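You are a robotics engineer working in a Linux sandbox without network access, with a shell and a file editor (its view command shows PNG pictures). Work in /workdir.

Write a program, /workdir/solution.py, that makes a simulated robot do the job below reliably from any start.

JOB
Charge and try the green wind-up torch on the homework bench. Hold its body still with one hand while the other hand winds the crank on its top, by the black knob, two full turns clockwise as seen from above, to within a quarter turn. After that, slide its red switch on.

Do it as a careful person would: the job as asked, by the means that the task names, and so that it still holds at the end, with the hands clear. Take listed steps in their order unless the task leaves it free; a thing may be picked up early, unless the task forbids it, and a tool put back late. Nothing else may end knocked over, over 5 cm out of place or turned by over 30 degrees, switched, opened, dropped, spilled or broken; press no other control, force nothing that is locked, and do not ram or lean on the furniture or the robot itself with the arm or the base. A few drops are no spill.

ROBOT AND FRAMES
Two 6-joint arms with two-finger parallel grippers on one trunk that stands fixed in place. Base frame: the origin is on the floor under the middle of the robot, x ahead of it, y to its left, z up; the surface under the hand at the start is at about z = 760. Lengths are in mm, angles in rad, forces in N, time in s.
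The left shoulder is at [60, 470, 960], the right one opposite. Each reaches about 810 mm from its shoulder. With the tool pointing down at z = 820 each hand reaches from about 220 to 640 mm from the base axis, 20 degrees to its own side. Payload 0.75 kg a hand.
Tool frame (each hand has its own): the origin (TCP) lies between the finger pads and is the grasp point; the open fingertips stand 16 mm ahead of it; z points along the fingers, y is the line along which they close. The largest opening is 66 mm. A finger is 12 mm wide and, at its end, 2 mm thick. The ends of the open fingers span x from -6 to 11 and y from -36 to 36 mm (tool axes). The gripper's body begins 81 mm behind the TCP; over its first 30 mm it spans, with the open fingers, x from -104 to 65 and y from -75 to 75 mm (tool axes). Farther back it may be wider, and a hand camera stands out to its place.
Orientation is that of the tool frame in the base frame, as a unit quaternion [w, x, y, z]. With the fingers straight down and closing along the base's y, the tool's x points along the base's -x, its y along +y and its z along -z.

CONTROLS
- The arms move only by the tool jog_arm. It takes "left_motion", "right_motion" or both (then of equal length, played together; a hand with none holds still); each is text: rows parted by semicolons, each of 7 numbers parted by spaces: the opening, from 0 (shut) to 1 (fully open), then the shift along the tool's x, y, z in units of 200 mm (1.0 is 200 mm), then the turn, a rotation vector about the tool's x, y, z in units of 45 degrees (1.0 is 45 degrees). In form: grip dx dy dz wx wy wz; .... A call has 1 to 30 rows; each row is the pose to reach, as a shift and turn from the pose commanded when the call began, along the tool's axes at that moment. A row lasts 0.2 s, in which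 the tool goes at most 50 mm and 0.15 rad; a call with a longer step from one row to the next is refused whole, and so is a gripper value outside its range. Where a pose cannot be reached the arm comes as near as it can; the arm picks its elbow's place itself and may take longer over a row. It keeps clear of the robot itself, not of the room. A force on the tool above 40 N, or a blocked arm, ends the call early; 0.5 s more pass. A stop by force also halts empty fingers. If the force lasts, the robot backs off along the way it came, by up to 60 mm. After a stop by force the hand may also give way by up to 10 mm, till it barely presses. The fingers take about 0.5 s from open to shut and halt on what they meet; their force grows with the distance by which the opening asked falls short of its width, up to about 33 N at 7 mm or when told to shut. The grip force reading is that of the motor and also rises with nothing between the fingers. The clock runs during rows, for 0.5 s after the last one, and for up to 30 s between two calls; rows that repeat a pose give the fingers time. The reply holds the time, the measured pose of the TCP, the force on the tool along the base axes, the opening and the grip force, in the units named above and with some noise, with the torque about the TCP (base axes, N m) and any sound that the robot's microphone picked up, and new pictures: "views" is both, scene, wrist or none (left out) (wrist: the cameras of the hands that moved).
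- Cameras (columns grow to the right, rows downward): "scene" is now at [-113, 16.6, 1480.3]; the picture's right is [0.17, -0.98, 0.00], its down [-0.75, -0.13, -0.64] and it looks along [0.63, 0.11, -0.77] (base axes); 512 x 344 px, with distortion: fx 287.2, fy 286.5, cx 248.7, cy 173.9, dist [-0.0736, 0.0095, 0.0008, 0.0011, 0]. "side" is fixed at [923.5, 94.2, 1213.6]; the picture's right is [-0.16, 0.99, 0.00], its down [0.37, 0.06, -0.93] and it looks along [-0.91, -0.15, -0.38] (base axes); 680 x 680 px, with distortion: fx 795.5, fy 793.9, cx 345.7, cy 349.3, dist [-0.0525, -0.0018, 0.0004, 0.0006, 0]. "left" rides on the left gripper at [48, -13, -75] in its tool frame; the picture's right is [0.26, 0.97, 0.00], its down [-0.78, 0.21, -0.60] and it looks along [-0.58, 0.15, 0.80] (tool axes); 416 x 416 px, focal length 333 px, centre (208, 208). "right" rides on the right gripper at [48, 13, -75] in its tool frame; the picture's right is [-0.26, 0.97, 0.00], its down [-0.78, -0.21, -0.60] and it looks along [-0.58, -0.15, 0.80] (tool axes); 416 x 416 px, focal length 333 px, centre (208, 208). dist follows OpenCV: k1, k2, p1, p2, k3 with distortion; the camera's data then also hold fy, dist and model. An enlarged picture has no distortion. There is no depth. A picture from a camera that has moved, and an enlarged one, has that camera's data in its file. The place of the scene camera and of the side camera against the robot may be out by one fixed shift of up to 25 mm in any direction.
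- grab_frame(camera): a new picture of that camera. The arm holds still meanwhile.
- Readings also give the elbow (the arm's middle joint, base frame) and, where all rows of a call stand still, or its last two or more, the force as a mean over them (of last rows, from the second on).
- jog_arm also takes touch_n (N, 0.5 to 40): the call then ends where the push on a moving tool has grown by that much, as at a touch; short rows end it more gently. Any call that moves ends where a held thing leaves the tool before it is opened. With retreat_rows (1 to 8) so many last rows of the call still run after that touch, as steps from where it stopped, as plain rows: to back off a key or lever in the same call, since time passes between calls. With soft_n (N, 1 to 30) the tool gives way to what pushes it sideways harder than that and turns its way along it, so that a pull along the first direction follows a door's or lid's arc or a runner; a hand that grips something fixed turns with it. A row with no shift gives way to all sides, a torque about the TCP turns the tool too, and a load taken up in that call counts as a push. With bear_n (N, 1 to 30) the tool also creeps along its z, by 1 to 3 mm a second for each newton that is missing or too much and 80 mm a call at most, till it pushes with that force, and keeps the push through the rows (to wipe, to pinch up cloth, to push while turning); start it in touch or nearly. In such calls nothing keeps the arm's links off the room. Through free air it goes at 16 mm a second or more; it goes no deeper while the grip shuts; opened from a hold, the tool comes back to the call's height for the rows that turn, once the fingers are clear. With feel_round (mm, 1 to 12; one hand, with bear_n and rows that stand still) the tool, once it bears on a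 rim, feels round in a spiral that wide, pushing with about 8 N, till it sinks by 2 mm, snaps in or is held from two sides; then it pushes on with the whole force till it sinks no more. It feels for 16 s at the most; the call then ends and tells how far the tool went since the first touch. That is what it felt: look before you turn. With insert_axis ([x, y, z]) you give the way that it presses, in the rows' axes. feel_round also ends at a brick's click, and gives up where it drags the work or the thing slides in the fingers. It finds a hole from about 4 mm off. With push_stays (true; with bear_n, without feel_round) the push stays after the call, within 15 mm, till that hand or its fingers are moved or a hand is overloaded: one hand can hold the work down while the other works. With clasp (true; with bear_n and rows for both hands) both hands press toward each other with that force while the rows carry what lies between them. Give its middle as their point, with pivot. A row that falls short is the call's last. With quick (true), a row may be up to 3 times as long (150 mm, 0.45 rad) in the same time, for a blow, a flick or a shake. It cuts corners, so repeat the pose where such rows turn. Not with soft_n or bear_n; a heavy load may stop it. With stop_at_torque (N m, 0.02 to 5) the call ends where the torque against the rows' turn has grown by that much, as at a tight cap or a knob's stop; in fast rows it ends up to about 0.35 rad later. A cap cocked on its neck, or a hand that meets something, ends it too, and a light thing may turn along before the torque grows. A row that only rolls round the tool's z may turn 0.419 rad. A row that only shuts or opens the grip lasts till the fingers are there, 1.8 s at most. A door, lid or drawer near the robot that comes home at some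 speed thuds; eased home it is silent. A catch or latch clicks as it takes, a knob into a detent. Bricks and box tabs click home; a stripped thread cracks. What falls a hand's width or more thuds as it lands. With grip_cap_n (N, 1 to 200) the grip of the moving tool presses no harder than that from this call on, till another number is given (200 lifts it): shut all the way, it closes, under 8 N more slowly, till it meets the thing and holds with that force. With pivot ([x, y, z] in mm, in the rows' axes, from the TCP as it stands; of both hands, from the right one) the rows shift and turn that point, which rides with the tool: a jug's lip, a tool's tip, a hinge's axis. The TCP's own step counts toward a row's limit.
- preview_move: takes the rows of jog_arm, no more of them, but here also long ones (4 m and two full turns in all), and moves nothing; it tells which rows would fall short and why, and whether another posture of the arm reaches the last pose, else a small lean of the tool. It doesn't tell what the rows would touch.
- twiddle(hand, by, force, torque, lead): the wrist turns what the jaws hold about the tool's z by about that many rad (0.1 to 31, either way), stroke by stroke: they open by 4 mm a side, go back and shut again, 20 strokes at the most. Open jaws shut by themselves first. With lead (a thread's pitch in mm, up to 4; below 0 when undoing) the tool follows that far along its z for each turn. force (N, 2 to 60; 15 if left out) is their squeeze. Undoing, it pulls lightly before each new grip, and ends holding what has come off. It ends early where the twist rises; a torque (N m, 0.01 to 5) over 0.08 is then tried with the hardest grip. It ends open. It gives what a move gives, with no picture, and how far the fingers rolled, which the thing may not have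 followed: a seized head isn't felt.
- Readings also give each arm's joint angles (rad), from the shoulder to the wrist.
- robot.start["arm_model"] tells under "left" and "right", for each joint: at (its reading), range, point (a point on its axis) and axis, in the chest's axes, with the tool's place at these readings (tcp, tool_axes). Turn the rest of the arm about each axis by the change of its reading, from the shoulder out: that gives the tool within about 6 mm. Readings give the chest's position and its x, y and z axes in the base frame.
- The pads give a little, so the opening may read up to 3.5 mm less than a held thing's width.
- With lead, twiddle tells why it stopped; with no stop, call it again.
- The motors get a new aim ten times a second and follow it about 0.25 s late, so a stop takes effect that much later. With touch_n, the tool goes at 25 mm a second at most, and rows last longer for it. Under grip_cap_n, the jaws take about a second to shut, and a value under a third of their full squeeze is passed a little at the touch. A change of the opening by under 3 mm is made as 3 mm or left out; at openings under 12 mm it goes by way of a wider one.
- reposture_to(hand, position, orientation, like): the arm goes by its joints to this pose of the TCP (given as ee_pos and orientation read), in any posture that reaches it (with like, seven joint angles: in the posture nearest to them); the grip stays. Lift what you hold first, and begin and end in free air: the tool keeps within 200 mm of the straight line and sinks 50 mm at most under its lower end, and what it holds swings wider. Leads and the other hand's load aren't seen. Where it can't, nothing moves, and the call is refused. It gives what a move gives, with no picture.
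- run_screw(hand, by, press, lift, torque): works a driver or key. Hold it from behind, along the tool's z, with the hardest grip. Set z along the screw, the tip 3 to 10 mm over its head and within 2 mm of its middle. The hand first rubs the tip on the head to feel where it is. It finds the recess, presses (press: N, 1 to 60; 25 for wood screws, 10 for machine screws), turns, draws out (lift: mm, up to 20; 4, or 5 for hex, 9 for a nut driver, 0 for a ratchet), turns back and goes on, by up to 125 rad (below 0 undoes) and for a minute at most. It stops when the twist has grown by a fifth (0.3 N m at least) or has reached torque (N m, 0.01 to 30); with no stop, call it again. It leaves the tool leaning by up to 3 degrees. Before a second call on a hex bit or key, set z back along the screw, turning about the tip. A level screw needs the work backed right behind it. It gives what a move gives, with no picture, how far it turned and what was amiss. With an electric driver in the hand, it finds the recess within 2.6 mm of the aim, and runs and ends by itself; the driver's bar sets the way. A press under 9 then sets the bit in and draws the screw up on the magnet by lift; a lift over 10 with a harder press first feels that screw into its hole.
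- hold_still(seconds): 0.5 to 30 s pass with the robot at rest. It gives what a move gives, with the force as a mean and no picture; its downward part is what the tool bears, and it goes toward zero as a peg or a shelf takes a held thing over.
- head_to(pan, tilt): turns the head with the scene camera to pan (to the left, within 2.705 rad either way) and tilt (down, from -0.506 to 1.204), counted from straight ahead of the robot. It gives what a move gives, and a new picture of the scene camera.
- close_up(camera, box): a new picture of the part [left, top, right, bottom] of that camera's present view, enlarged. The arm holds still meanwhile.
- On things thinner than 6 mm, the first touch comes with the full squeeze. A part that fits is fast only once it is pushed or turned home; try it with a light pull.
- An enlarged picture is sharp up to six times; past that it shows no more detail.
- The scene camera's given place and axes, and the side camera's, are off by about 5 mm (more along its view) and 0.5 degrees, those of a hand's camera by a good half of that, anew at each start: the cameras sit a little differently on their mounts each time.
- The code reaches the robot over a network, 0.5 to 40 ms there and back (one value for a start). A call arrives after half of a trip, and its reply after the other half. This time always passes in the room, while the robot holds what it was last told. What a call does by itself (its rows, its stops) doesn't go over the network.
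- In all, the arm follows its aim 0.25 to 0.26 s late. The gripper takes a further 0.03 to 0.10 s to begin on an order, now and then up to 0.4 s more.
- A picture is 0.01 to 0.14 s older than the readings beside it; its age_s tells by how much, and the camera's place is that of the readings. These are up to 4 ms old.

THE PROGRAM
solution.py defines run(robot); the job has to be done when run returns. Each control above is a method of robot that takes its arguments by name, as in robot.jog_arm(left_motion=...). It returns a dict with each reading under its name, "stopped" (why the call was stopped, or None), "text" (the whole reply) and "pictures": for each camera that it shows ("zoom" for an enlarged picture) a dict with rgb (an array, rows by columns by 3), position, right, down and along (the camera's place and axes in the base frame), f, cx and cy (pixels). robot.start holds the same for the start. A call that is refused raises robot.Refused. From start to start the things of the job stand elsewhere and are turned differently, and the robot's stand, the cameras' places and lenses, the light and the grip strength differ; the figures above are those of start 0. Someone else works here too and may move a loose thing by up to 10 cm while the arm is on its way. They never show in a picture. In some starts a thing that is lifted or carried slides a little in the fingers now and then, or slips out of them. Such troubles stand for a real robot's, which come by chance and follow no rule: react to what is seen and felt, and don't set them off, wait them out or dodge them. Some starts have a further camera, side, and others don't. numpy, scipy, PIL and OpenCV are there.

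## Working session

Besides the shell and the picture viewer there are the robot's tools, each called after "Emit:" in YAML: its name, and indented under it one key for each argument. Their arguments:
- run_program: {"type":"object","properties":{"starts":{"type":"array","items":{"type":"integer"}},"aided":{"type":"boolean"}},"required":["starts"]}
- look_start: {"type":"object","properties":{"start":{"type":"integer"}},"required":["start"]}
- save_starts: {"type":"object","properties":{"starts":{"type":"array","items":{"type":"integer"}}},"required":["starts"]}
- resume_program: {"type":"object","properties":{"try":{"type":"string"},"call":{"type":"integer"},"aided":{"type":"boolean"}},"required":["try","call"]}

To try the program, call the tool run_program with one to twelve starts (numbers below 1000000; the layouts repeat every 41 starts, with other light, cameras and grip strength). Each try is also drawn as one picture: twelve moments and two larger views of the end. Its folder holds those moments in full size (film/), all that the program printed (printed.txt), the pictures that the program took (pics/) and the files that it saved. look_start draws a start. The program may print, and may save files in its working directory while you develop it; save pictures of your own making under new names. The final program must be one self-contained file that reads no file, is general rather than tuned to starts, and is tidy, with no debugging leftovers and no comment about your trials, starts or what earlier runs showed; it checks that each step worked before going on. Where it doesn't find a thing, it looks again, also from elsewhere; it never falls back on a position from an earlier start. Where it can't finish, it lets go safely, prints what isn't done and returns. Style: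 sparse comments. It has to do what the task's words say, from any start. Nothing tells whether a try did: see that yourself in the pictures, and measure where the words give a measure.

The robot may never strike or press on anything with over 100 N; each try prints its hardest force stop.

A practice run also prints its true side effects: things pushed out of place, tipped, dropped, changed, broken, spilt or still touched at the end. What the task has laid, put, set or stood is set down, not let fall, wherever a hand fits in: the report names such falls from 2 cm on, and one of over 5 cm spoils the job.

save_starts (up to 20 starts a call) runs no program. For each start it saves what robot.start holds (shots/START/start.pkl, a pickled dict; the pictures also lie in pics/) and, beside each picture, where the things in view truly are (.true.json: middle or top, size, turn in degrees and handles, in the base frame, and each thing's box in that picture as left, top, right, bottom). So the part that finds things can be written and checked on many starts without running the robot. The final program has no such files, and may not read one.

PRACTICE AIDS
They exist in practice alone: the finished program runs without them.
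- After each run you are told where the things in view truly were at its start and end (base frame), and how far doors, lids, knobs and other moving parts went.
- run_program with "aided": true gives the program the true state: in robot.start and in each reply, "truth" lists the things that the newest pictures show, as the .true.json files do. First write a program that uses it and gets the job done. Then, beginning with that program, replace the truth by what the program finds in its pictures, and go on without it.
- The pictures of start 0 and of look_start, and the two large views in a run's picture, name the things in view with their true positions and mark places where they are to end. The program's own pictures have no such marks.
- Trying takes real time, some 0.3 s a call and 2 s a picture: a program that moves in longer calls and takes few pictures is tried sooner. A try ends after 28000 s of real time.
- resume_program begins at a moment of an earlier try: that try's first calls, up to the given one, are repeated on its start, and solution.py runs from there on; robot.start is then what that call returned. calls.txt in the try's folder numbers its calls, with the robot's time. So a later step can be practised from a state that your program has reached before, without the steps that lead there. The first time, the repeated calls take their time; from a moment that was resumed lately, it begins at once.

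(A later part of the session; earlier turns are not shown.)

Emit:
run_program:
  starts: [304,306,307,308,310,311,313,314,315,317,318,320]
  aided: false

```text
start 304: the program ran to its end; ended at 328 s after 259 calls; force stops 0; side effects: none; picture: runs/049_start304/film.png
truly, at the start (base frame, mm): wind-up torch middle [455.0, -44.0, 782.0], turned 31.0 degrees; torch crank middle [500.0, -44.0, 823.0], turned to 0.0 degrees (shut 0.0, open 360.0); wind-up torch switch middle [420.0, -70.0, 811.0], slid to 0.0 (shut 0.0, open 14.0); reading award middle [430.0, -400.0, 760.0], its own corners [[360.0, -508.0, 760.0], [508.0, -502.0, 760.0], [500.0, -292.0, 760.0], [352.0, -298.0, 760.0]], 100% lying open; battery tester key middle [605.0, 273.0, 779.0], slid to -0.0 (shut 0.0, open 2.0); sums worksheet middle [680.0, 100.0, 760.0], its own corners [[575.0, 174.0, 760.0], [575.0, 26.0, 760.0], [785.0, 26.0, 760.0], [785.0, 174.0, 760.0]], 100% lying open; rubber stamp middle [615.0, -240.0, 794.0], turned -85.0 degrees
truly, at the end (base frame, mm): wind-up torch middle [409.0, 0.0, 782.0], turned 91.0 degrees; torch crank middle [431.0, 35.0, 823.0], turned to 730.1 degrees (shut 0.0, open 360.0); wind-up torch switch middle [414.0, -29.0, 811.0], slid to 14.0 (shut 0.0, open 14.0); reading award middle [430.0, -400.0, 760.0], its own corners [[360.0, -508.0, 760.0], [508.0, -502.0, 760.0], [500.0, -292.0, 760.0], [352.0, -298.0, 760.0]], 100% lying open; rubber stamp middle [615.0, -240.0, 794.0], turned -85.0 degrees; battery tester key middle [605.0, 273.0, 779.0], slid to -0.0 (shut 0.0, open 2.0)
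truly, parts that move: torch crank turns from 0 (shut) to 360 (open) degrees: 0 at the start, 0 to 730.1 on the way, 730.1 at the end; wind-up torch switch slides from 0 (shut) to 14 (open) mm: 0 at the start, 0 to 14 on the way, 14 at the end; battery tester key slides from 0 (shut) to 2 (open) mm: -0 at the start, -0 to -0 on the way, -0 at the end; calculator plus key slides from 0 (shut) to 2 (open) mm: -0 at the start, -0 to -0 on the way, -0 at the end; calculator equals key slides from 0 (shut) to 2 (open) mm: -0 at the start, -0 to -0 on the way, -0 at the end; calculator zero key slides from 0 (shut) to 2 (open) mm: -0 at the start, -0 to -0 on the way, -0 at the end; bench right drawer slides from 0 (shut) to 328 (open) mm: 0 at the start, 0 to 0 on the way, 0 at the end; bench left drawer slides from 0 (shut) to 328 (open) mm: 0 at the start, 0 to 0 on the way, 0 at the end

start 306: the program ran to its end; ended at 339 s after 275 calls; force stops 0; side effects: none; picture: runs/049_start306/film.png
truly, at the start (base frame, mm): wind-up torch middle [362.0, -27.0, 782.0], turned 117.0 degrees; torch crank middle [365.0, 18.0, 823.0], turned to 0.0 degrees (shut 0.0, open 360.0); wind-up torch switch middle [385.0, -63.0, 811.0], slid to 0.0 (shut 0.0, open 14.0); battery tester key middle [555.0, 323.0, 779.0], slid to -0.0 (shut 0.0, open 2.0); reading award middle [380.0, -350.0, 760.0], its own corners [[310.0, -458.0, 760.0], [458.0, -452.0, 760.0], [450.0, -242.0, 760.0], [302.0, -248.0, 760.0]], 100% lying open; sums worksheet middle [630.0, 150.0, 760.0], its own corners [[525.0, 224.0, 760.0], [525.0, 76.0, 760.0], [735.0, 76.0, 760.0], [735.0, 224.0, 760.0]], 100% lying open; battery tester middle [575.0, 355.0, 775.0], turned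 -90.0 degrees; rubber stamp middle [565.0, -190.0, 794.0], turned -85.0 degrees
truly, at the end (base frame, mm): wind-up torch middle [403.0, -6.0, 782.0], turned 91.0 degrees; torch crank middle [425.0, 28.0, 823.0], turned to 731.8 degrees (shut 0.0, open 360.0); wind-up torch switch middle [407.0, -35.0, 811.0], slid to 14.0 (shut 0.0, open 14.0); reading award middle [380.0, -350.0, 760.0], its own corners [[310.0, -458.0, 760.0], [458.0, -452.0, 760.0], [450.0, -242.0, 760.0], [302.0, -248.0, 760.0]], 100% lying open; battery tester key middle [555.0, 323.0, 779.0], slid to -0.0 (shut 0.0, open 2.0); calculator plus key middle [558.0, 478.0, 776.0], slid to -0.0 (shut 0.0, open 2.0); calculator equals key middle [557.0, 504.0, 776.0], slid to -0.0 (shut 0.0, open 2.0); battery tester middle [575.0, 355.0, 775.0], turned -90.0 degrees; big pink eraser middle [565.0, -485.0, 769.0], turned -82.0 degrees; calculator zero key middle [555.0, 530.0, 776.0], slid to -0.0 (shut 0.0, open 2.0); calculator minus key middle [584.0, 479.0, 776.0], slid to -0.0 (shut 0.0, open 2.0); calculator clear key middle [554.0, 556.0, 776.0], slid to -0.0 (shut 0.0, open 2.0); calculator three key middle [583.0, 505.0, 776.0], slid to -0.0 (shut 0.0, open 2.0); calculator two key middle [581.0, 531.0, 776.0], slid to -0.0 (shut 0.0, open 2.0); rubber stamp middle [565.0, -190.0, 794.0], turned -85.0 degrees; calculator times key middle [610.0, 481.0, 776.0], slid to -0.0 (shut 0.0, open 2.0)
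truly, parts that move: torch crank turns from 0 (shut) to 360 (open) degrees: 0 at the start, 0 to 731.9 on the way, 731.8 at the end; wind-up torch switch slides from 0 (shut) to 14 (open) mm: 0 at the start, 0 to 14 on the way, 14 at the end; battery tester key slides from 0 (shut) to 2 (open) mm: -0 at the start, -0 to -0 on the way, -0 at the end; calculator plus key slides from 0 (shut) to 2 (open) mm: -0 at the start, -0 to -0 on the way, -0 at the end; calculator equals key slides from 0 (shut) to 2 (open) mm: -0 at the start, -0 to -0 on the way, -0 at the end; calculator zero key slides from 0 (shut) to 2 (open) mm: -0 at the start, -0 to -0 on the way, -0 at the end; calculator minus key slides from 0 (shut) to 2 (open) mm: -0 at the start, -0 to -0 on the way, -0 at the end; calculator clear key slides from 0 (shut) to 2 (open) mm: -0 at the start, -0 to -0 on the way, -0 at the end

start 307: the program ran to its end; ended at 350 s after 261 calls; force stops 1, the hardest at 40 N; side effects: none; picture: runs/049_start307/film.png
truly, at the start (base frame, mm): wind-up torch middle [425.0, -83.0, 782.0], turned -68.0 degrees; torch crank middle [418.0, -127.0, 823.0], turned to 0.0 degrees (shut 0.0, open 360.0); wind-up torch switch middle [405.0, -44.0, 811.0], slid to 0.0 (shut 0.0, open 14.0); reading award middle [430.0, -400.0, 760.0], its own corners [[360.0, -508.0, 760.0], [508.0, -502.0, 760.0], [500.0, -292.0, 760.0], [352.0, -298.0, 760.0]], 100% lying open; rubber stamp middle [615.0, -240.0, 794.0], turned -85.0 degrees; red ink pad middle [700.0, -255.0, 766.0], turned -90.0 degrees
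truly, at the end (base frame, mm): wind-up torch middle [483.0, -15.0, 782.0], turned -80.0 degrees; torch crank middle [467.0, -53.0, 823.0], turned to 730.8 degrees (shut 0.0, open 360.0); wind-up torch switch middle [474.0, 13.0, 811.0], slid to 14.0 (shut 0.0, open 14.0); reading award middle [430.0, -400.0, 760.0], its own corners [[360.0, -508.0, 760.0], [508.0, -502.0, 760.0], [500.0, -292.0, 760.0], [352.0, -298.0, 760.0]], 100% lying open
truly, parts that move: torch crank turns from 0 (shut) to 360 (open) degrees: 0 at the start, -1.8 to 730.9 on the way, 730.8 at the end; wind-up torch switch slides from 0 (shut) to 14 (open) mm: 0 at the start, 0 to 14 on the way, 14 at the end; calculator plus key slides from 0 (shut) to 2 (open) mm: -0 at the start, -0 to -0 on the way, -0 at the end; calculator equals key slides from 0 (shut) to 2 (open) mm: -0 at the start, -0 to -0 on the way, -0 at the end; battery tester key slides from 0 (shut) to 2 (open) mm: -0 at the start, -0 to -0 on the way, -0 at the end; calculator zero key slides from 0 (shut) to 2 (open) mm: -0 at the start, -0 to -0 on the way, -0 at the end; calculator clear key slides from 0 (shut) to 2 (open) mm: -0 at the start, -0 to -0 on the way, -0 at the end; bench left drawer slides from 0 (shut) to 328 (open) mm: 0 at the start, 0 to 0 on the way, 0 at the end

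start 308: the program ran to its end; ended at 357 s after 280 calls; force stops 0; side effects: none; picture: runs/049_start308/film.png
truly, at the start (base frame, mm): wind-up torch middle [454.0, 9.0, 782.0], turned -47.0 degrees; torch crank middle [464.0, -35.0, 823.0], turned to 0.0 degrees (shut 0.0, open 360.0); wind-up torch switch middle [421.0, 38.0, 811.0], slid to 0.0 (shut 0.0, open 14.0); reading award middle [430.0, -250.0, 760.0], its own corners [[360.0, -358.0, 760.0], [508.0, -352.0, 760.0], [500.0, -143.0, 760.0], [352.0, -148.0, 760.0]], 100% lying open
truly, at the end (base frame, mm): wind-up torch middle [429.0, 19.0, 782.0], turned -81.0 degrees; torch crank middle [412.0, -19.0, 823.0], turned to 730.1 degrees (shut 0.0, open 360.0); wind-up torch switch middle [421.0, 47.0, 811.0], slid to 14.0 (shut 0.0, open 14.0); reading award middle [430.0, -250.0, 760.0], its own corners [[360.0, -358.0, 760.0], [508.0, -352.0, 760.0], [500.0, -143.0, 760.0], [352.0, -148.0, 760.0]], 100% lying open; hundreds rod bottom bead middle [595.0, -505.0, 781.0], slid to -0.0 (shut 0.0, open 23.0); big pink eraser middle [615.0, -385.0, 769.0], turned -82.0 degrees
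truly, parts that move: torch crank turns from 0 (shut) to 360 (open) degrees: 0 at the start, -1.1 to 730.2 on the way, 730.1 at the end; wind-up torch switch slides from 0 (shut) to 14 (open) mm: 0 at the start, 0 to 14 on the way, 14 at the end; hundreds rod bottom bead slides from 0 (shut) to 23 (open) mm: -0 at the start, -0 to -0 on the way, -0 at the end; bench right drawer slides from 0 (shut) to 328 (open) mm: 0 at the start, 0 to 0 on the way, 0 at the end; bench left drawer slides from 0 (shut) to 328 (open) mm: 0 at the start, 0 to 0 on the way, 0 at the end; label maker power key slides from 0 (shut) to 2 (open) mm: -0 at the start, -0 to -0 on the way, -0 at the end; label maker delete key slides from 0 (shut) to 2 (open) mm: -0 at the start, -0 to -0 on the way, -0 at the end

start 310: the program ran to its end; ended at 397 s after 341 calls; force stops 0; side effects: none; picture: runs/049_start310/film.png
truly, at the start (base frame, mm): wind-up torch middle [508.0, -29.0, 782.0], turned -101.0 degrees; torch crank middle [477.0, -62.0, 823.0], turned to 0.0 degrees (shut 0.0, open 360.0); wind-up torch switch middle [512.0, 15.0, 811.0], slid to 0.0 (shut 0.0, open 14.0)
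truly, at the end (base frame, mm): wind-up torch middle [503.0, 30.0, 782.0], turned -97.0 degrees; torch crank middle [477.0, -1.0, 823.0], turned to 731.4 degrees (shut 0.0, open 360.0); wind-up torch switch middle [503.0, 59.0, 811.0], slid to 14.0 (shut 0.0, open 14.0); reading award middle [530.0, -450.0, 760.0], its own corners [[460.0, -558.0, 760.0], [608.0, -552.0, 760.0], [600.0, -342.0, 760.0], [452.0, -348.0, 760.0]], 100% lying open
truly, parts that move: torch crank turns from 0 (shut) to 360 (open) degrees: 0 at the start, -0.5 to 731.4 on the way, 731.4 at the end; wind-up torch switch slides from 0 (shut) to 14 (open) mm: 0 at the start, 0 to 14 on the way, 14 at the end; battery tester key slides from 0 (shut) to 2 (open) mm: -0 at the start, -0 to -0 on the way, -0 at the end; bench left drawer slides from 0 (shut) to 328 (open) mm: 0 at the start, 0 to 0 on the way, 0 at the end; bench right drawer slides from 0 (shut) to 328 (open) mm: 0 at the start, 0 to 0 on the way, 0 at the end; calculator plus key slides from 0 (shut) to 2 (open) mm: -0 at the start, -0 to -0 on the way, -0 at the end; calculator minus key slides from 0 (shut) to 2 (open) mm: -0 at the start, -0 to -0 on the way, -0 at the end; calculator equals key slides from 0 (shut) to 2 (open) mm: -0 at the start, -0 to -0 on the way, -0 at the end

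start 311: the program ran to its end; ended at 382 s after 286 calls; force stops 1, the hardest at 40 N; side effects: none; picture: runs/049_start311/film.png
truly, at the start (base frame, mm): wind-up torch middle [337.0, 132.0, 782.0], turned 55.0 degrees; torch crank middle [378.0, 150.0, 823.0], turned to 0.0 degrees (shut 0.0, open 360.0); wind-up torch switch middle [316.0, 94.0, 811.0], slid to 0.0 (shut 0.0, open 14.0); reading award middle [380.0, -100.0, 760.0], its own corners [[310.0, -208.0, 760.0], [458.0, -202.0, 760.0], [450.0, 8.0, 760.0], [302.0, 2.0, 760.0]], 100% lying open; rubber stamp middle [565.0, 60.0, 794.0], turned -85.0 degrees; big pink eraser middle [565.0, -235.0, 769.0], turned -82.0 degrees; reading log pad middle [620.0, -95.0, 764.0], turned -92.0 degrees; bench right drawer middle [473.0, -104.0, 647.0], slid to 0.0 (shut 0.0, open 328.0); red ink pad middle [650.0, 45.0, 766.0], turned -90.0 degrees; hundreds rod bottom bead middle [545.0, -355.0, 781.0], slid to -0.0 (shut 0.0, open 23.0); hundreds rod third bead middle [570.0, -355.0, 781.0], slid to -0.0 (shut 0.0, open 23.0)
truly, at the end (base frame, mm): wind-up torch middle [382.0, 113.0, 782.0], turned 78.0 degrees; torch crank middle [411.0, 143.0, 823.0], turned to 727.3 degrees (shut 0.0, open 360.0); wind-up torch switch middle [379.0, 84.0, 811.0], slid to 14.0 (shut 0.0, open 14.0); hundreds rod bottom bead middle [545.0, -355.0, 781.0], slid to -0.0 (shut 0.0, open 23.0); tens rod bottom bead middle [545.0, -405.0, 781.0], slid to -0.0 (shut 0.0, open 23.0); ones rod bottom bead middle [545.0, -455.0, 781.0], slid to -0.0 (shut 0.0, open 23.0); hundreds rod third bead middle [570.0, -355.0, 781.0], slid to -0.0 (shut 0.0, open 23.0); tens rod third bead middle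 [570.0, -405.0, 781.0], slid to -0.0 (shut 0.0, open 23.0); ones rod third bead middle [570.0, -455.0, 781.0], slid to -0.0 (shut 0.0, open 23.0); hundreds rod second bead middle [594.0, -355.0, 781.0], slid to -0.0 (shut 0.0, open 23.0); tens rod second bead middle [594.0, -405.0, 781.0], slid to -0.0 (shut 0.0, open 23.0); ones rod second bead middle [594.0, -455.0, 781.0], slid to -0.0 (shut 0.0, open 23.0); reading award middle [380.0, -100.0, 760.0], its own corners [[310.0, -208.0, 760.0], [458.0, -202.0, 760.0], [450.0, 8.0, 760.0], [302.0, 2.0, 760.0]], 100% lying open; big pink eraser middle [565.0, -235.0, 769.0], turned -82.0 degrees; hundreds rod top bead middle [619.0, -355.0, 781.0], slid to -0.0 (shut 0.0, open 23.0); tens rod top bead middle [619.0, -405.0, 781.0], slid to -0.0 (shut 0.0, open 23.0)
truly, parts that move: torch crank turns from 0 (shut) to 360 (open) degrees: 0 at the start, -0.4 to 727.3 on the way, 727.3 at the end; wind-up torch switch slides from 0 (shut) to 14 (open) mm: 0 at the start, 0 to 14 on the way, 14 at the end; bench right drawer slides from 0 (shut) to 328 (open) mm: 0 at the start, 0 to 0 on the way, 0 at the end; hundreds rod bottom bead slides from 0 (shut) to 23 (open) mm: -0 at the start, -0 to -0 on the way, -0 at the end; hundreds rod third bead slides from 0 (shut) to 23 (open) mm: -0 at the start, -0 to -0 on the way, -0 at the end; battery tester key slides from 0 (shut) to 2 (open) mm: -0 at the start, -0 to -0 on the way, -0 at the end; tens rod bottom bead slides from 0 (shut) to 23 (open) mm: -0 at the start, -0 to -0 on the way, -0 at the end; ones rod bottom bead slides from 0 (shut) to 23 (open) mm: -0 at the start, -0 to -0 on the way, -0 at the end

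start 313: the program ran to its end; ended at 328 s after 262 calls; force stops 0; side effects: none; picture: runs/049_start313/film.png
truly, at the start (base frame, mm): wind-up torch middle [390.0, 18.0, 782.0], turned -113.0 degrees; torch crank middle [354.0, -9.0, 823.0], turned to 0.0 degrees (shut 0.0, open 360.0); wind-up torch switch middle [404.0, 59.0, 811.0], slid to 0.0 (shut 0.0, open 14.0); reading award middle [430.0, -300.0, 760.0], its own corners [[360.0, -408.0, 760.0], [508.0, -402.0, 760.0], [500.0, -192.0, 760.0], [352.0, -198.0, 760.0]], 100% lying open; rubber stamp middle [615.0, -140.0, 794.0], turned -85.0 degrees
truly, at the end (base frame, mm): wind-up torch middle [445.0, -24.0, 782.0], turned -87.0 degrees; torch crank middle [424.0, -58.0, 823.0], turned to 732.6 degrees (shut 0.0, open 360.0); wind-up torch switch middle [439.0, 6.0, 811.0], slid to 14.0 (shut 0.0, open 14.0); reading award middle [430.0, -300.0, 760.0], its own corners [[360.0, -408.0, 760.0], [508.0, -402.0, 760.0], [500.0, -192.0, 760.0], [352.0, -198.0, 760.0]], 100% lying open; battery tester key middle [605.0, 373.0, 779.0], slid to -0.0 (shut 0.0, open 2.0); big pink eraser middle [615.0, -435.0, 769.0], turned -82.0 degrees
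truly, parts that move: torch crank turns from 0 (shut) to 360 (open) degrees: 0 at the start, -2.6 to 732.6 on the way, 732.6 at the end; wind-up torch switch slides from 0 (shut) to 14 (open) mm: 0 at the start, 0 to 14 on the way, 14 at the end; battery tester key slides from 0 (shut) to 2 (open) mm: -0 at the start, -0 to -0 on the way, -0 at the end; bench left drawer slides from 0 (shut) to 328 (open) mm: 0 at the start, 0 to 0 on the way, 0 at the end; bench right drawer slides from 0 (shut) to 328 (open) mm: 0 at the start, 0 to 0 on the way, 0 at the end; label maker power key slides from 0 (shut) to 2 (open) mm: -0 at the start, -0 to -0 on the way, -0 at the end; label maker delete key slides from 0 (shut) to 2 (open) mm: -0 at the start, -0 to -0 on the way, -0 at the end; label maker s key slides from 0 (shut) to 2 (open) mm: -0 at the start, -0 to -0 on the way, -0 at the end

start 314: the program ran to its end; ended at 335 s after 276 calls; force stops 0; side effects: none; picture: runs/049_start314/film.png
truly, at the start (base frame, mm): wind-up torch middle [499.0, 227.0, 782.0], turned -59.0 degrees; torch crank middle [498.0, 182.0, 823.0], turned to 0.0 degrees (shut 0.0, open 360.0); wind-up torch switch middle [473.0, 263.0, 811.0], slid to 0.0 (shut 0.0, open 14.0); battery tester key middle [605.0, 373.0, 779.0], slid to -0.0 (shut 0.0, open 2.0); battery tester middle [625.0, 405.0, 775.0], turned -90.0 degrees; reading award middle [430.0, -300.0, 760.0], its own corners [[360.0, -408.0, 760.0], [508.0, -402.0, 760.0], [500.0, -192.0, 760.0], [352.0, -198.0, 760.0]], 100% lying open; calculator plus key middle [608.0, 528.0, 776.0], slid to -0.0 (shut 0.0, open 2.0); rubber stamp middle [615.0, -140.0, 794.0], turned -85.0 degrees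; calculator equals key middle [607.0, 554.0, 776.0], slid to -0.0 (shut 0.0, open 2.0)
truly, at the end (base frame, mm): wind-up torch middle [420.0, 77.0, 782.0], turned -90.0 degrees; torch crank middle [398.0, 44.0, 823.0], turned to 733.2 degrees (shut 0.0, open 360.0); wind-up torch switch middle [416.0, 106.0, 811.0], slid to 14.0 (shut 0.0, open 14.0); reading award middle [430.0, -300.0, 760.0], its own corners [[360.0, -408.0, 760.0], [508.0, -402.0, 760.0], [500.0, -192.0, 760.0], [352.0, -198.0, 760.0]], 100% lying open; big pink eraser middle [615.0, -435.0, 769.0], turned -82.0 degrees; battery tester middle [625.0, 405.0, 775.0], turned -90.0 degrees
truly, parts that move: torch crank turns from 0 (shut) to 360 (open) degrees: 0 at the start, 0 to 733.2 on the way, 733.2 at the end; wind-up torch switch slides from 0 (shut) to 14 (open) mm: 0 at the start, 0 to 14 on the way, 14 at the end; battery tester key slides from 0 (shut) to 2 (open) mm: -0 at the start, -0 to -0 on the way, -0 at the end; calculator plus key slides from 0 (shut) to 2 (open) mm: -0 at the start, -0 to -0 on the way, -0 at the end; calculator equals key slides from 0 (shut) to 2 (open) mm: -0 at the start, -0 to -0 on the way, -0 at the end; bench left drawer slides from 0 (shut) to 328 (open) mm: 0 at the start, 0 to 0 on the way, 0 at the end; calculator minus key slides from 0 (shut) to 2 (open) mm: -0 at the start, -0 to -0 on the way, -0 at the end; calculator times key slides from 0 (shut) to 2 (open) mm: -0 at the start, -0 to -0 on the way, -0 at the end

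start 315: the program ran to its end; ended at 323 s after 266 calls; force stops 0; side effects: none; picture: runs/049_start315/film.png
truly, at the start (base frame, mm): wind-up torch middle [431.0, 80.0, 782.0], turned -89.0 degrees; torch crank middle [408.0, 42.0, 823.0], turned to 0.0 degrees (shut 0.0, open 360.0); wind-up torch switch middle [426.0, 124.0, 811.0], slid to 0.0 (shut 0.0, open 14.0); battery tester key middle [605.0, 323.0, 779.0], slid to -0.0 (shut 0.0, open 2.0); battery tester middle [625.0, 355.0, 775.0], turned -90.0 degrees; calculator plus key middle [608.0, 478.0, 776.0], slid to -0.0 (shut 0.0, open 2.0); calculator equals key middle [607.0, 504.0, 776.0], slid to -0.0 (shut 0.0, open 2.0); calculator minus key middle [634.0, 479.0, 776.0], slid to -0.0 (shut 0.0, open 2.0); calculator three key middle [633.0, 505.0, 776.0], slid to -0.0 (shut 0.0, open 2.0); calculator zero key middle [605.0, 530.0, 776.0], slid to -0.0 (shut 0.0, open 2.0); calculator times key middle [660.0, 481.0, 776.0], slid to -0.0 (shut 0.0, open 2.0); sums worksheet middle [680.0, 150.0, 760.0], its own corners [[575.0, 224.0, 760.0], [575.0, 76.0, 760.0], [785.0, 76.0, 760.0], [785.0, 224.0, 760.0]], 100% lying open; bench left drawer middle [523.0, 314.0, 647.0], slid to 0.0 (shut 0.0, open 328.0); rechargeable battery middle [728.0, 324.0, 771.0], turned -90.0 degrees; calculator two key middle [631.0, 531.0, 776.0], slid to -0.0 (shut 0.0, open 2.0); calculator six key middle [659.0, 507.0, 776.0], slid to -0.0 (shut 0.0, open 2.0)
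truly, at the end (base frame, mm): wind-up torch middle [428.0, -15.0, 782.0], turned -88.0 degrees; torch crank middle [407.0, -51.0, 823.0], turned to 729.1 degrees (shut 0.0, open 360.0); wind-up torch switch middle [423.0, 14.0, 811.0], slid to 14.0 (shut 0.0, open 14.0); reading award middle [430.0, -350.0, 760.0], its own corners [[360.0, -458.0, 760.0], [508.0, -452.0, 760.0], [500.0, -242.0, 760.0], [352.0, -248.0, 760.0]], 100% lying open; battery tester key middle [605.0, 323.0, 779.0], slid to -0.0 (shut 0.0, open 2.0); calculator plus key middle [608.0, 478.0, 776.0], slid to -0.0 (shut 0.0, open 2.0); calculator equals key middle [607.0, 504.0, 776.0], slid to -0.0 (shut 0.0, open 2.0)
truly, parts that move: torch crank turns from 0 (shut) to 360 (open) degrees: 0 at the start, -1.2 to 729.1 on the way, 729.1 at the end; wind-up torch switch slides from 0 (shut) to 14 (open) mm: 0 at the start, 0 to 14 on the way, 14 at the end; battery tester key slides from 0 (shut) to 2 (open) mm: -0 at the start, -0 to -0 on the way, -0 at the end; calculator plus key slides from 0 (shut) to 2 (open) mm: -0 at the start, -0 to -0 on the way, -0 at the end; calculator equals key slides from 0 (shut) to 2 (open) mm: -0 at the start, -0 to -0 on the way, -0 at the end; calculator minus key slides from 0 (shut) to 2 (open) mm: -0 at the start, -0 to -0 on the way, -0 at the end; calculator three key slides from 0 (shut) to 2 (open) mm: -0 at the start, -0 to -0 on the way, -0 at the end; calculator zero key slides from 0 (shut) to 2 (open) mm: -0 at the start, -0 to -0 on the way, -0 at the end

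start 317: the program ran to its end; ended at 333 s after 266 calls; force stops 0; side effects: none; picture: runs/049_start317/film.png
truly, at the start (base frame, mm): wind-up torch middle [388.0, -7.0, 782.0], turned -135.0 degrees; torch crank middle [344.0, -18.0, 823.0], turned to 0.0 degrees (shut 0.0, open 360.0); wind-up torch switch middle [416.0, 27.0, 811.0], slid to 0.0 (shut 0.0, open 14.0); rubber stamp middle [565.0, -190.0, 794.0], turned -85.0 degrees; reading award middle [380.0, -350.0, 760.0], its own corners [[310.0, -458.0, 760.0], [458.0, -452.0, 760.0], [450.0, -242.0, 760.0], [302.0, -248.0, 760.0]], 100% lying open; red ink pad middle [650.0, -205.0, 766.0], turned -90.0 degrees
truly, at the end (base frame, mm): wind-up torch middle [380.0, -3.0, 782.0], turned -90.0 degrees; torch crank middle [357.0, -37.0, 823.0], turned to 730.5 degrees (shut 0.0, open 360.0); wind-up torch switch middle [376.0, 26.0, 811.0], slid to 14.0 (shut 0.0, open 14.0); reading award middle [380.0, -350.0, 760.0], its own corners [[310.0, -458.0, 760.0], [458.0, -452.0, 760.0], [450.0, -242.0, 760.0], [302.0, -248.0, 760.0]], 100% lying open; battery tester key middle [555.0, 323.0, 779.0], slid to -0.0 (shut 0.0, open 2.0); calculator plus key middle [558.0, 478.0, 776.0], slid to -0.0 (shut 0.0, open 2.0); calculator equals key middle [557.0, 504.0, 776.0], slid to -0.0 (shut 0.0, open 2.0); battery tester middle [575.0, 355.0, 775.0], turned -90.0 degrees; big pink eraser middle [565.0, -485.0, 769.0], turned -82.0 degrees; calculator zero key middle [555.0, 530.0, 776.0], slid to -0.0 (shut 0.0, open 2.0); calculator minus key middle [584.0, 479.0, 776.0], slid to -0.0 (shut 0.0, open 2.0); calculator clear key middle [554.0, 556.0, 776.0], slid to -0.0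 (shut 0.0, open 2.0); calculator three key middle [583.0, 505.0, 776.0], slid to -0.0 (shut 0.0, open 2.0); rubber stamp middle [565.0, -190.0, 794.0], turned -85.0 degrees; calculator two key middle [581.0, 531.0, 776.0], slid to -0.0 (shut 0.0, open 2.0); hundreds rod bottom bead middle [545.0, -605.0, 781.0], slid to -0.0 (shut 0.0, open 23.0)
truly, parts that move: torch crank turns from 0 (shut) to 360 (open) degrees: 0 at the start, -1 to 730.5 on the way, 730.5 at the end; wind-up torch switch slides from 0 (shut) to 14 (open) mm: 0 at the start, 0 to 14 on the way, 14 at the end; battery tester key slides from 0 (shut) to 2 (open) mm: -0 at the start, -0 to -0 on the way, -0 at the end; calculator plus key slides from 0 (shut) to 2 (open) mm: -0 at the start, -0 to -0 on the way, -0 at the end; calculator equals key slides from 0 (shut) to 2 (open) mm: -0 at the start, -0 to -0 on the way, -0 at the end; calculator zero key slides from 0 (shut) to 2 (open) mm: -0 at the start, -0 to -0 on the way, -0 at the end; calculator minus key slides from 0 (shut) to 2 (open) mm: -0 at the start, -0 to -0 on the way, -0 at the end; calculator clear key slides from 0 (shut) to 2 (open) mm: -0 at the start, -0 to -0 on the way, -0 at the end

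start 318: the program ran to its end; ended at 386 s after 316 calls; force stops 0; side effects: none; picture: runs/049_start318/film.png
truly, at the start (base frame, mm): wind-up torch middle [525.0, -27.0, 782.0], turned -15.0 degrees; torch crank middle [556.0, -59.0, 823.0], turned to 0.0 degrees (shut 0.0, open 360.0); wind-up torch switch middle [482.0, -19.0, 811.0], slid to 0.0 (shut 0.0, open 14.0); reading award middle [480.0, -400.0, 760.0], its own corners [[410.0, -508.0, 760.0], [558.0, -502.0, 760.0], [550.0, -292.0, 760.0], [402.0, -298.0, 760.0]], 100% lying open; rubber stamp middle [665.0, -240.0, 794.0], turned -85.0 degrees; reading log pad middle [720.0, -395.0, 764.0], turned -92.0 degrees; red ink pad middle [750.0, -255.0, 766.0], turned -90.0 degrees; battery tester key middle [655.0, 273.0, 779.0], slid to -0.0 (shut 0.0, open 2.0); bench right drawer middle [573.0, -404.0, 647.0], slid to 0.0 (shut 0.0, open 328.0)
truly, at the end (base frame, mm): wind-up torch middle [449.0, 33.0, 782.0], turned -92.0 degrees; torch crank middle [425.0, 0.0, 823.0], turned to 732.0 degrees (shut 0.0, open 360.0); wind-up torch switch middle [446.0, 62.0, 811.0], slid to 14.0 (shut 0.0, open 14.0); reading award middle [480.0, -400.0, 760.0], its own corners [[410.0, -508.0, 760.0], [558.0, -502.0, 760.0], [550.0, -292.0, 760.0], [402.0, -298.0, 760.0]], 100% lying open
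truly, parts that move: torch crank turns from 0 (shut) to 360 (open) degrees: 0 at the start, 0 to 732 on the way, 732 at the end; wind-up torch switch slides from 0 (shut) to 14 (open) mm: 0 at the start, 0 to 14 on the way, 14 at the end; battery tester key slides from 0 (shut) to 2 (open) mm: -0 at the start, -0 to -0 on the way, -0 at the end; bench right drawer slides from 0 (shut) to 328 (open) mm: 0 at the start, 0 to 0 on the way, 0 at the end; bench left drawer slides from 0 (shut) to 328 (open) mm: 0 at the start, 0 to 0 on the way, 0 at the end; calculator plus key slides from 0 (shut) to 2 (open) mm: -0 at the start, -0 to -0 on the way, -0 at the end; calculator minus key slides from 0 (shut) to 2 (open) mm: -0 at the start, -0 to -0 on the way, -0 at the end; calculator equals key slides from 0 (shut) to 2 (open) mm: -0 at the start, -0 to -0 on the way, -0 at the end

start 320: the program ran to its end; ended at 329 s after 245 calls; force stops 1, the hardest at 40 N; side effects: none; picture: runs/049_start320/film.png
truly, at the start (base frame, mm): wind-up torch middle [437.0, -50.0, 782.0], turned -146.0 degrees; torch crank middle [392.0, -52.0, 823.0], turned to 0.0 degrees (shut 0.0, open 360.0); wind-up torch switch middle [471.0, -23.0, 811.0], slid to 0.0 (shut 0.0, open 14.0); reading award middle [430.0, -400.0, 760.0], its own corners [[360.0, -508.0, 760.0], [508.0, -502.0, 760.0], [500.0, -292.0, 760.0], [352.0, -298.0, 760.0]], 100% lying open; rubber stamp middle [615.0, -240.0, 794.0], turned -85.0 degrees
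truly, at the end (base frame, mm): wind-up torch middle [416.0, -79.0, 782.0], turned -80.0 degrees; torch crank middle [400.0, -117.0, 823.0], turned to 729.4 degrees (shut 0.0, open 360.0); wind-up torch switch middle [407.0, -51.0, 811.0], slid to 14.0 (shut 0.0, open 14.0); reading award middle [430.0, -400.0, 760.0], its own corners [[360.0, -508.0, 760.0], [508.0, -502.0, 760.0], [500.0, -292.0, 760.0], [352.0, -298.0, 760.0]], 100% lying open; calculator zero key middle [605.0, 480.0, 776.0], slid to -0.0 (shut 0.0, open 2.0); battery tester key middle [605.0, 273.0, 779.0], slid to -0.0 (shut 0.0, open 2.0)
truly, parts that move: torch crank turns from 0 (shut) to 360 (open) degrees: 0 at the start, -0.2 to 729.4 on the way, 729.4 at the end; wind-up torch switch slides from 0 (shut) to 14 (open) mm: 0 at the start, 0 to 14 on the way, 14 at the end; calculator plus key slides from 0 (shut) to 2 (open) mm: -0 at the start, -0 to -0 on the way, -0 at the end; calculator equals key slides from 0 (shut) to 2 (open) mm: -0 at the start, -0 to -0 on the way, -0 at the end; battery tester key slides from 0 (shut) to 2 (open) mm: -0 at the start, -0 to -0 on the way, -0 at the end; calculator zero key slides from 0 (shut) to 2 (open) mm: -0 at the start, -0 to -0 on the way, -0 at the end; bench right drawer slides from 0 (shut) to 328 (open) mm: 0 at the start, 0 to 0 on the way, 0 at the end; bench left drawer slides from 0 (shut) to 328 (open) mm: 0 at the start, 0 to 0 on the way, 0 at the end
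```

```bash
cd /workdir && md5sum solution.py runs/049_start320/solution.py && for d in runs/048_* runs/049_*; do echo "$d printed=[$(head -3 $d/printed.txt)] surveys=$(grep -c head_to $d/calls.txt)"; done; ls runs/049_start307/pics | head -8; cat runs/049_start307/pics/$(ls runs/049_start307/pics | grep json | sed -n 8p) | head -30
```

```text
decf13ad4c416dfae4091e1ece1f714e  solution.py
decf13ad4c416dfae4091e1ece1f714e  runs/049_start320/solution.py
runs/048_start247 printed=[] surveys=4
runs/048_start248 printed=[] surveys=3
runs/048_start249 printed=[] surveys=3
runs/048_start250 printed=[] surveys=3
runs/048_start252 printed=[] surveys=3
runs/048_start254 printed=[] surveys=4
runs/048_start255 printed=[] surveys=3
runs/048_start256 printed=[] surveys=3
runs/048_start258 printed=[] surveys=3
runs/048_start259 printed=[] surveys=4
runs/048_start261 printed=[] surveys=4
runs/048_start262 printed=[] surveys=4
runs/049_start304 printed=[] surveys=3
runs/049_start306 printed=[] surveys=4
runs/049_start307 printed=[] surveys=4
runs/049_start308 printed=[] surveys=3
runs/049_start310 printed=[] surveys=3
runs/049_start311 printed=[] surveys=4
runs/049_start313 printed=[] surveys=3
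runs/049_start314 printed=[] surveys=3
runs/049_start315 printed=[] surveys=3
runs/049_start317 printed=[] surveys=3
runs/049_start318 printed=[] surveys=3
runs/049_start320 printed=[] surveys=3
000_left.json
000_left.png
000_right.json
000_right.png
000_scene.json
000_scene.png
000_side.json
000_side.png
{"position": [437.5, -53.5, 952.0], "right": [-0.8131, -0.5413, 0.2142], "down": [-0.5607, 0.8271, -0.0381], "along": [-0.1566, -0.1511, -0.9761], "f": 333.0, "cx": 208.0, "cy": 208.0, "age_s": 0.032}
```

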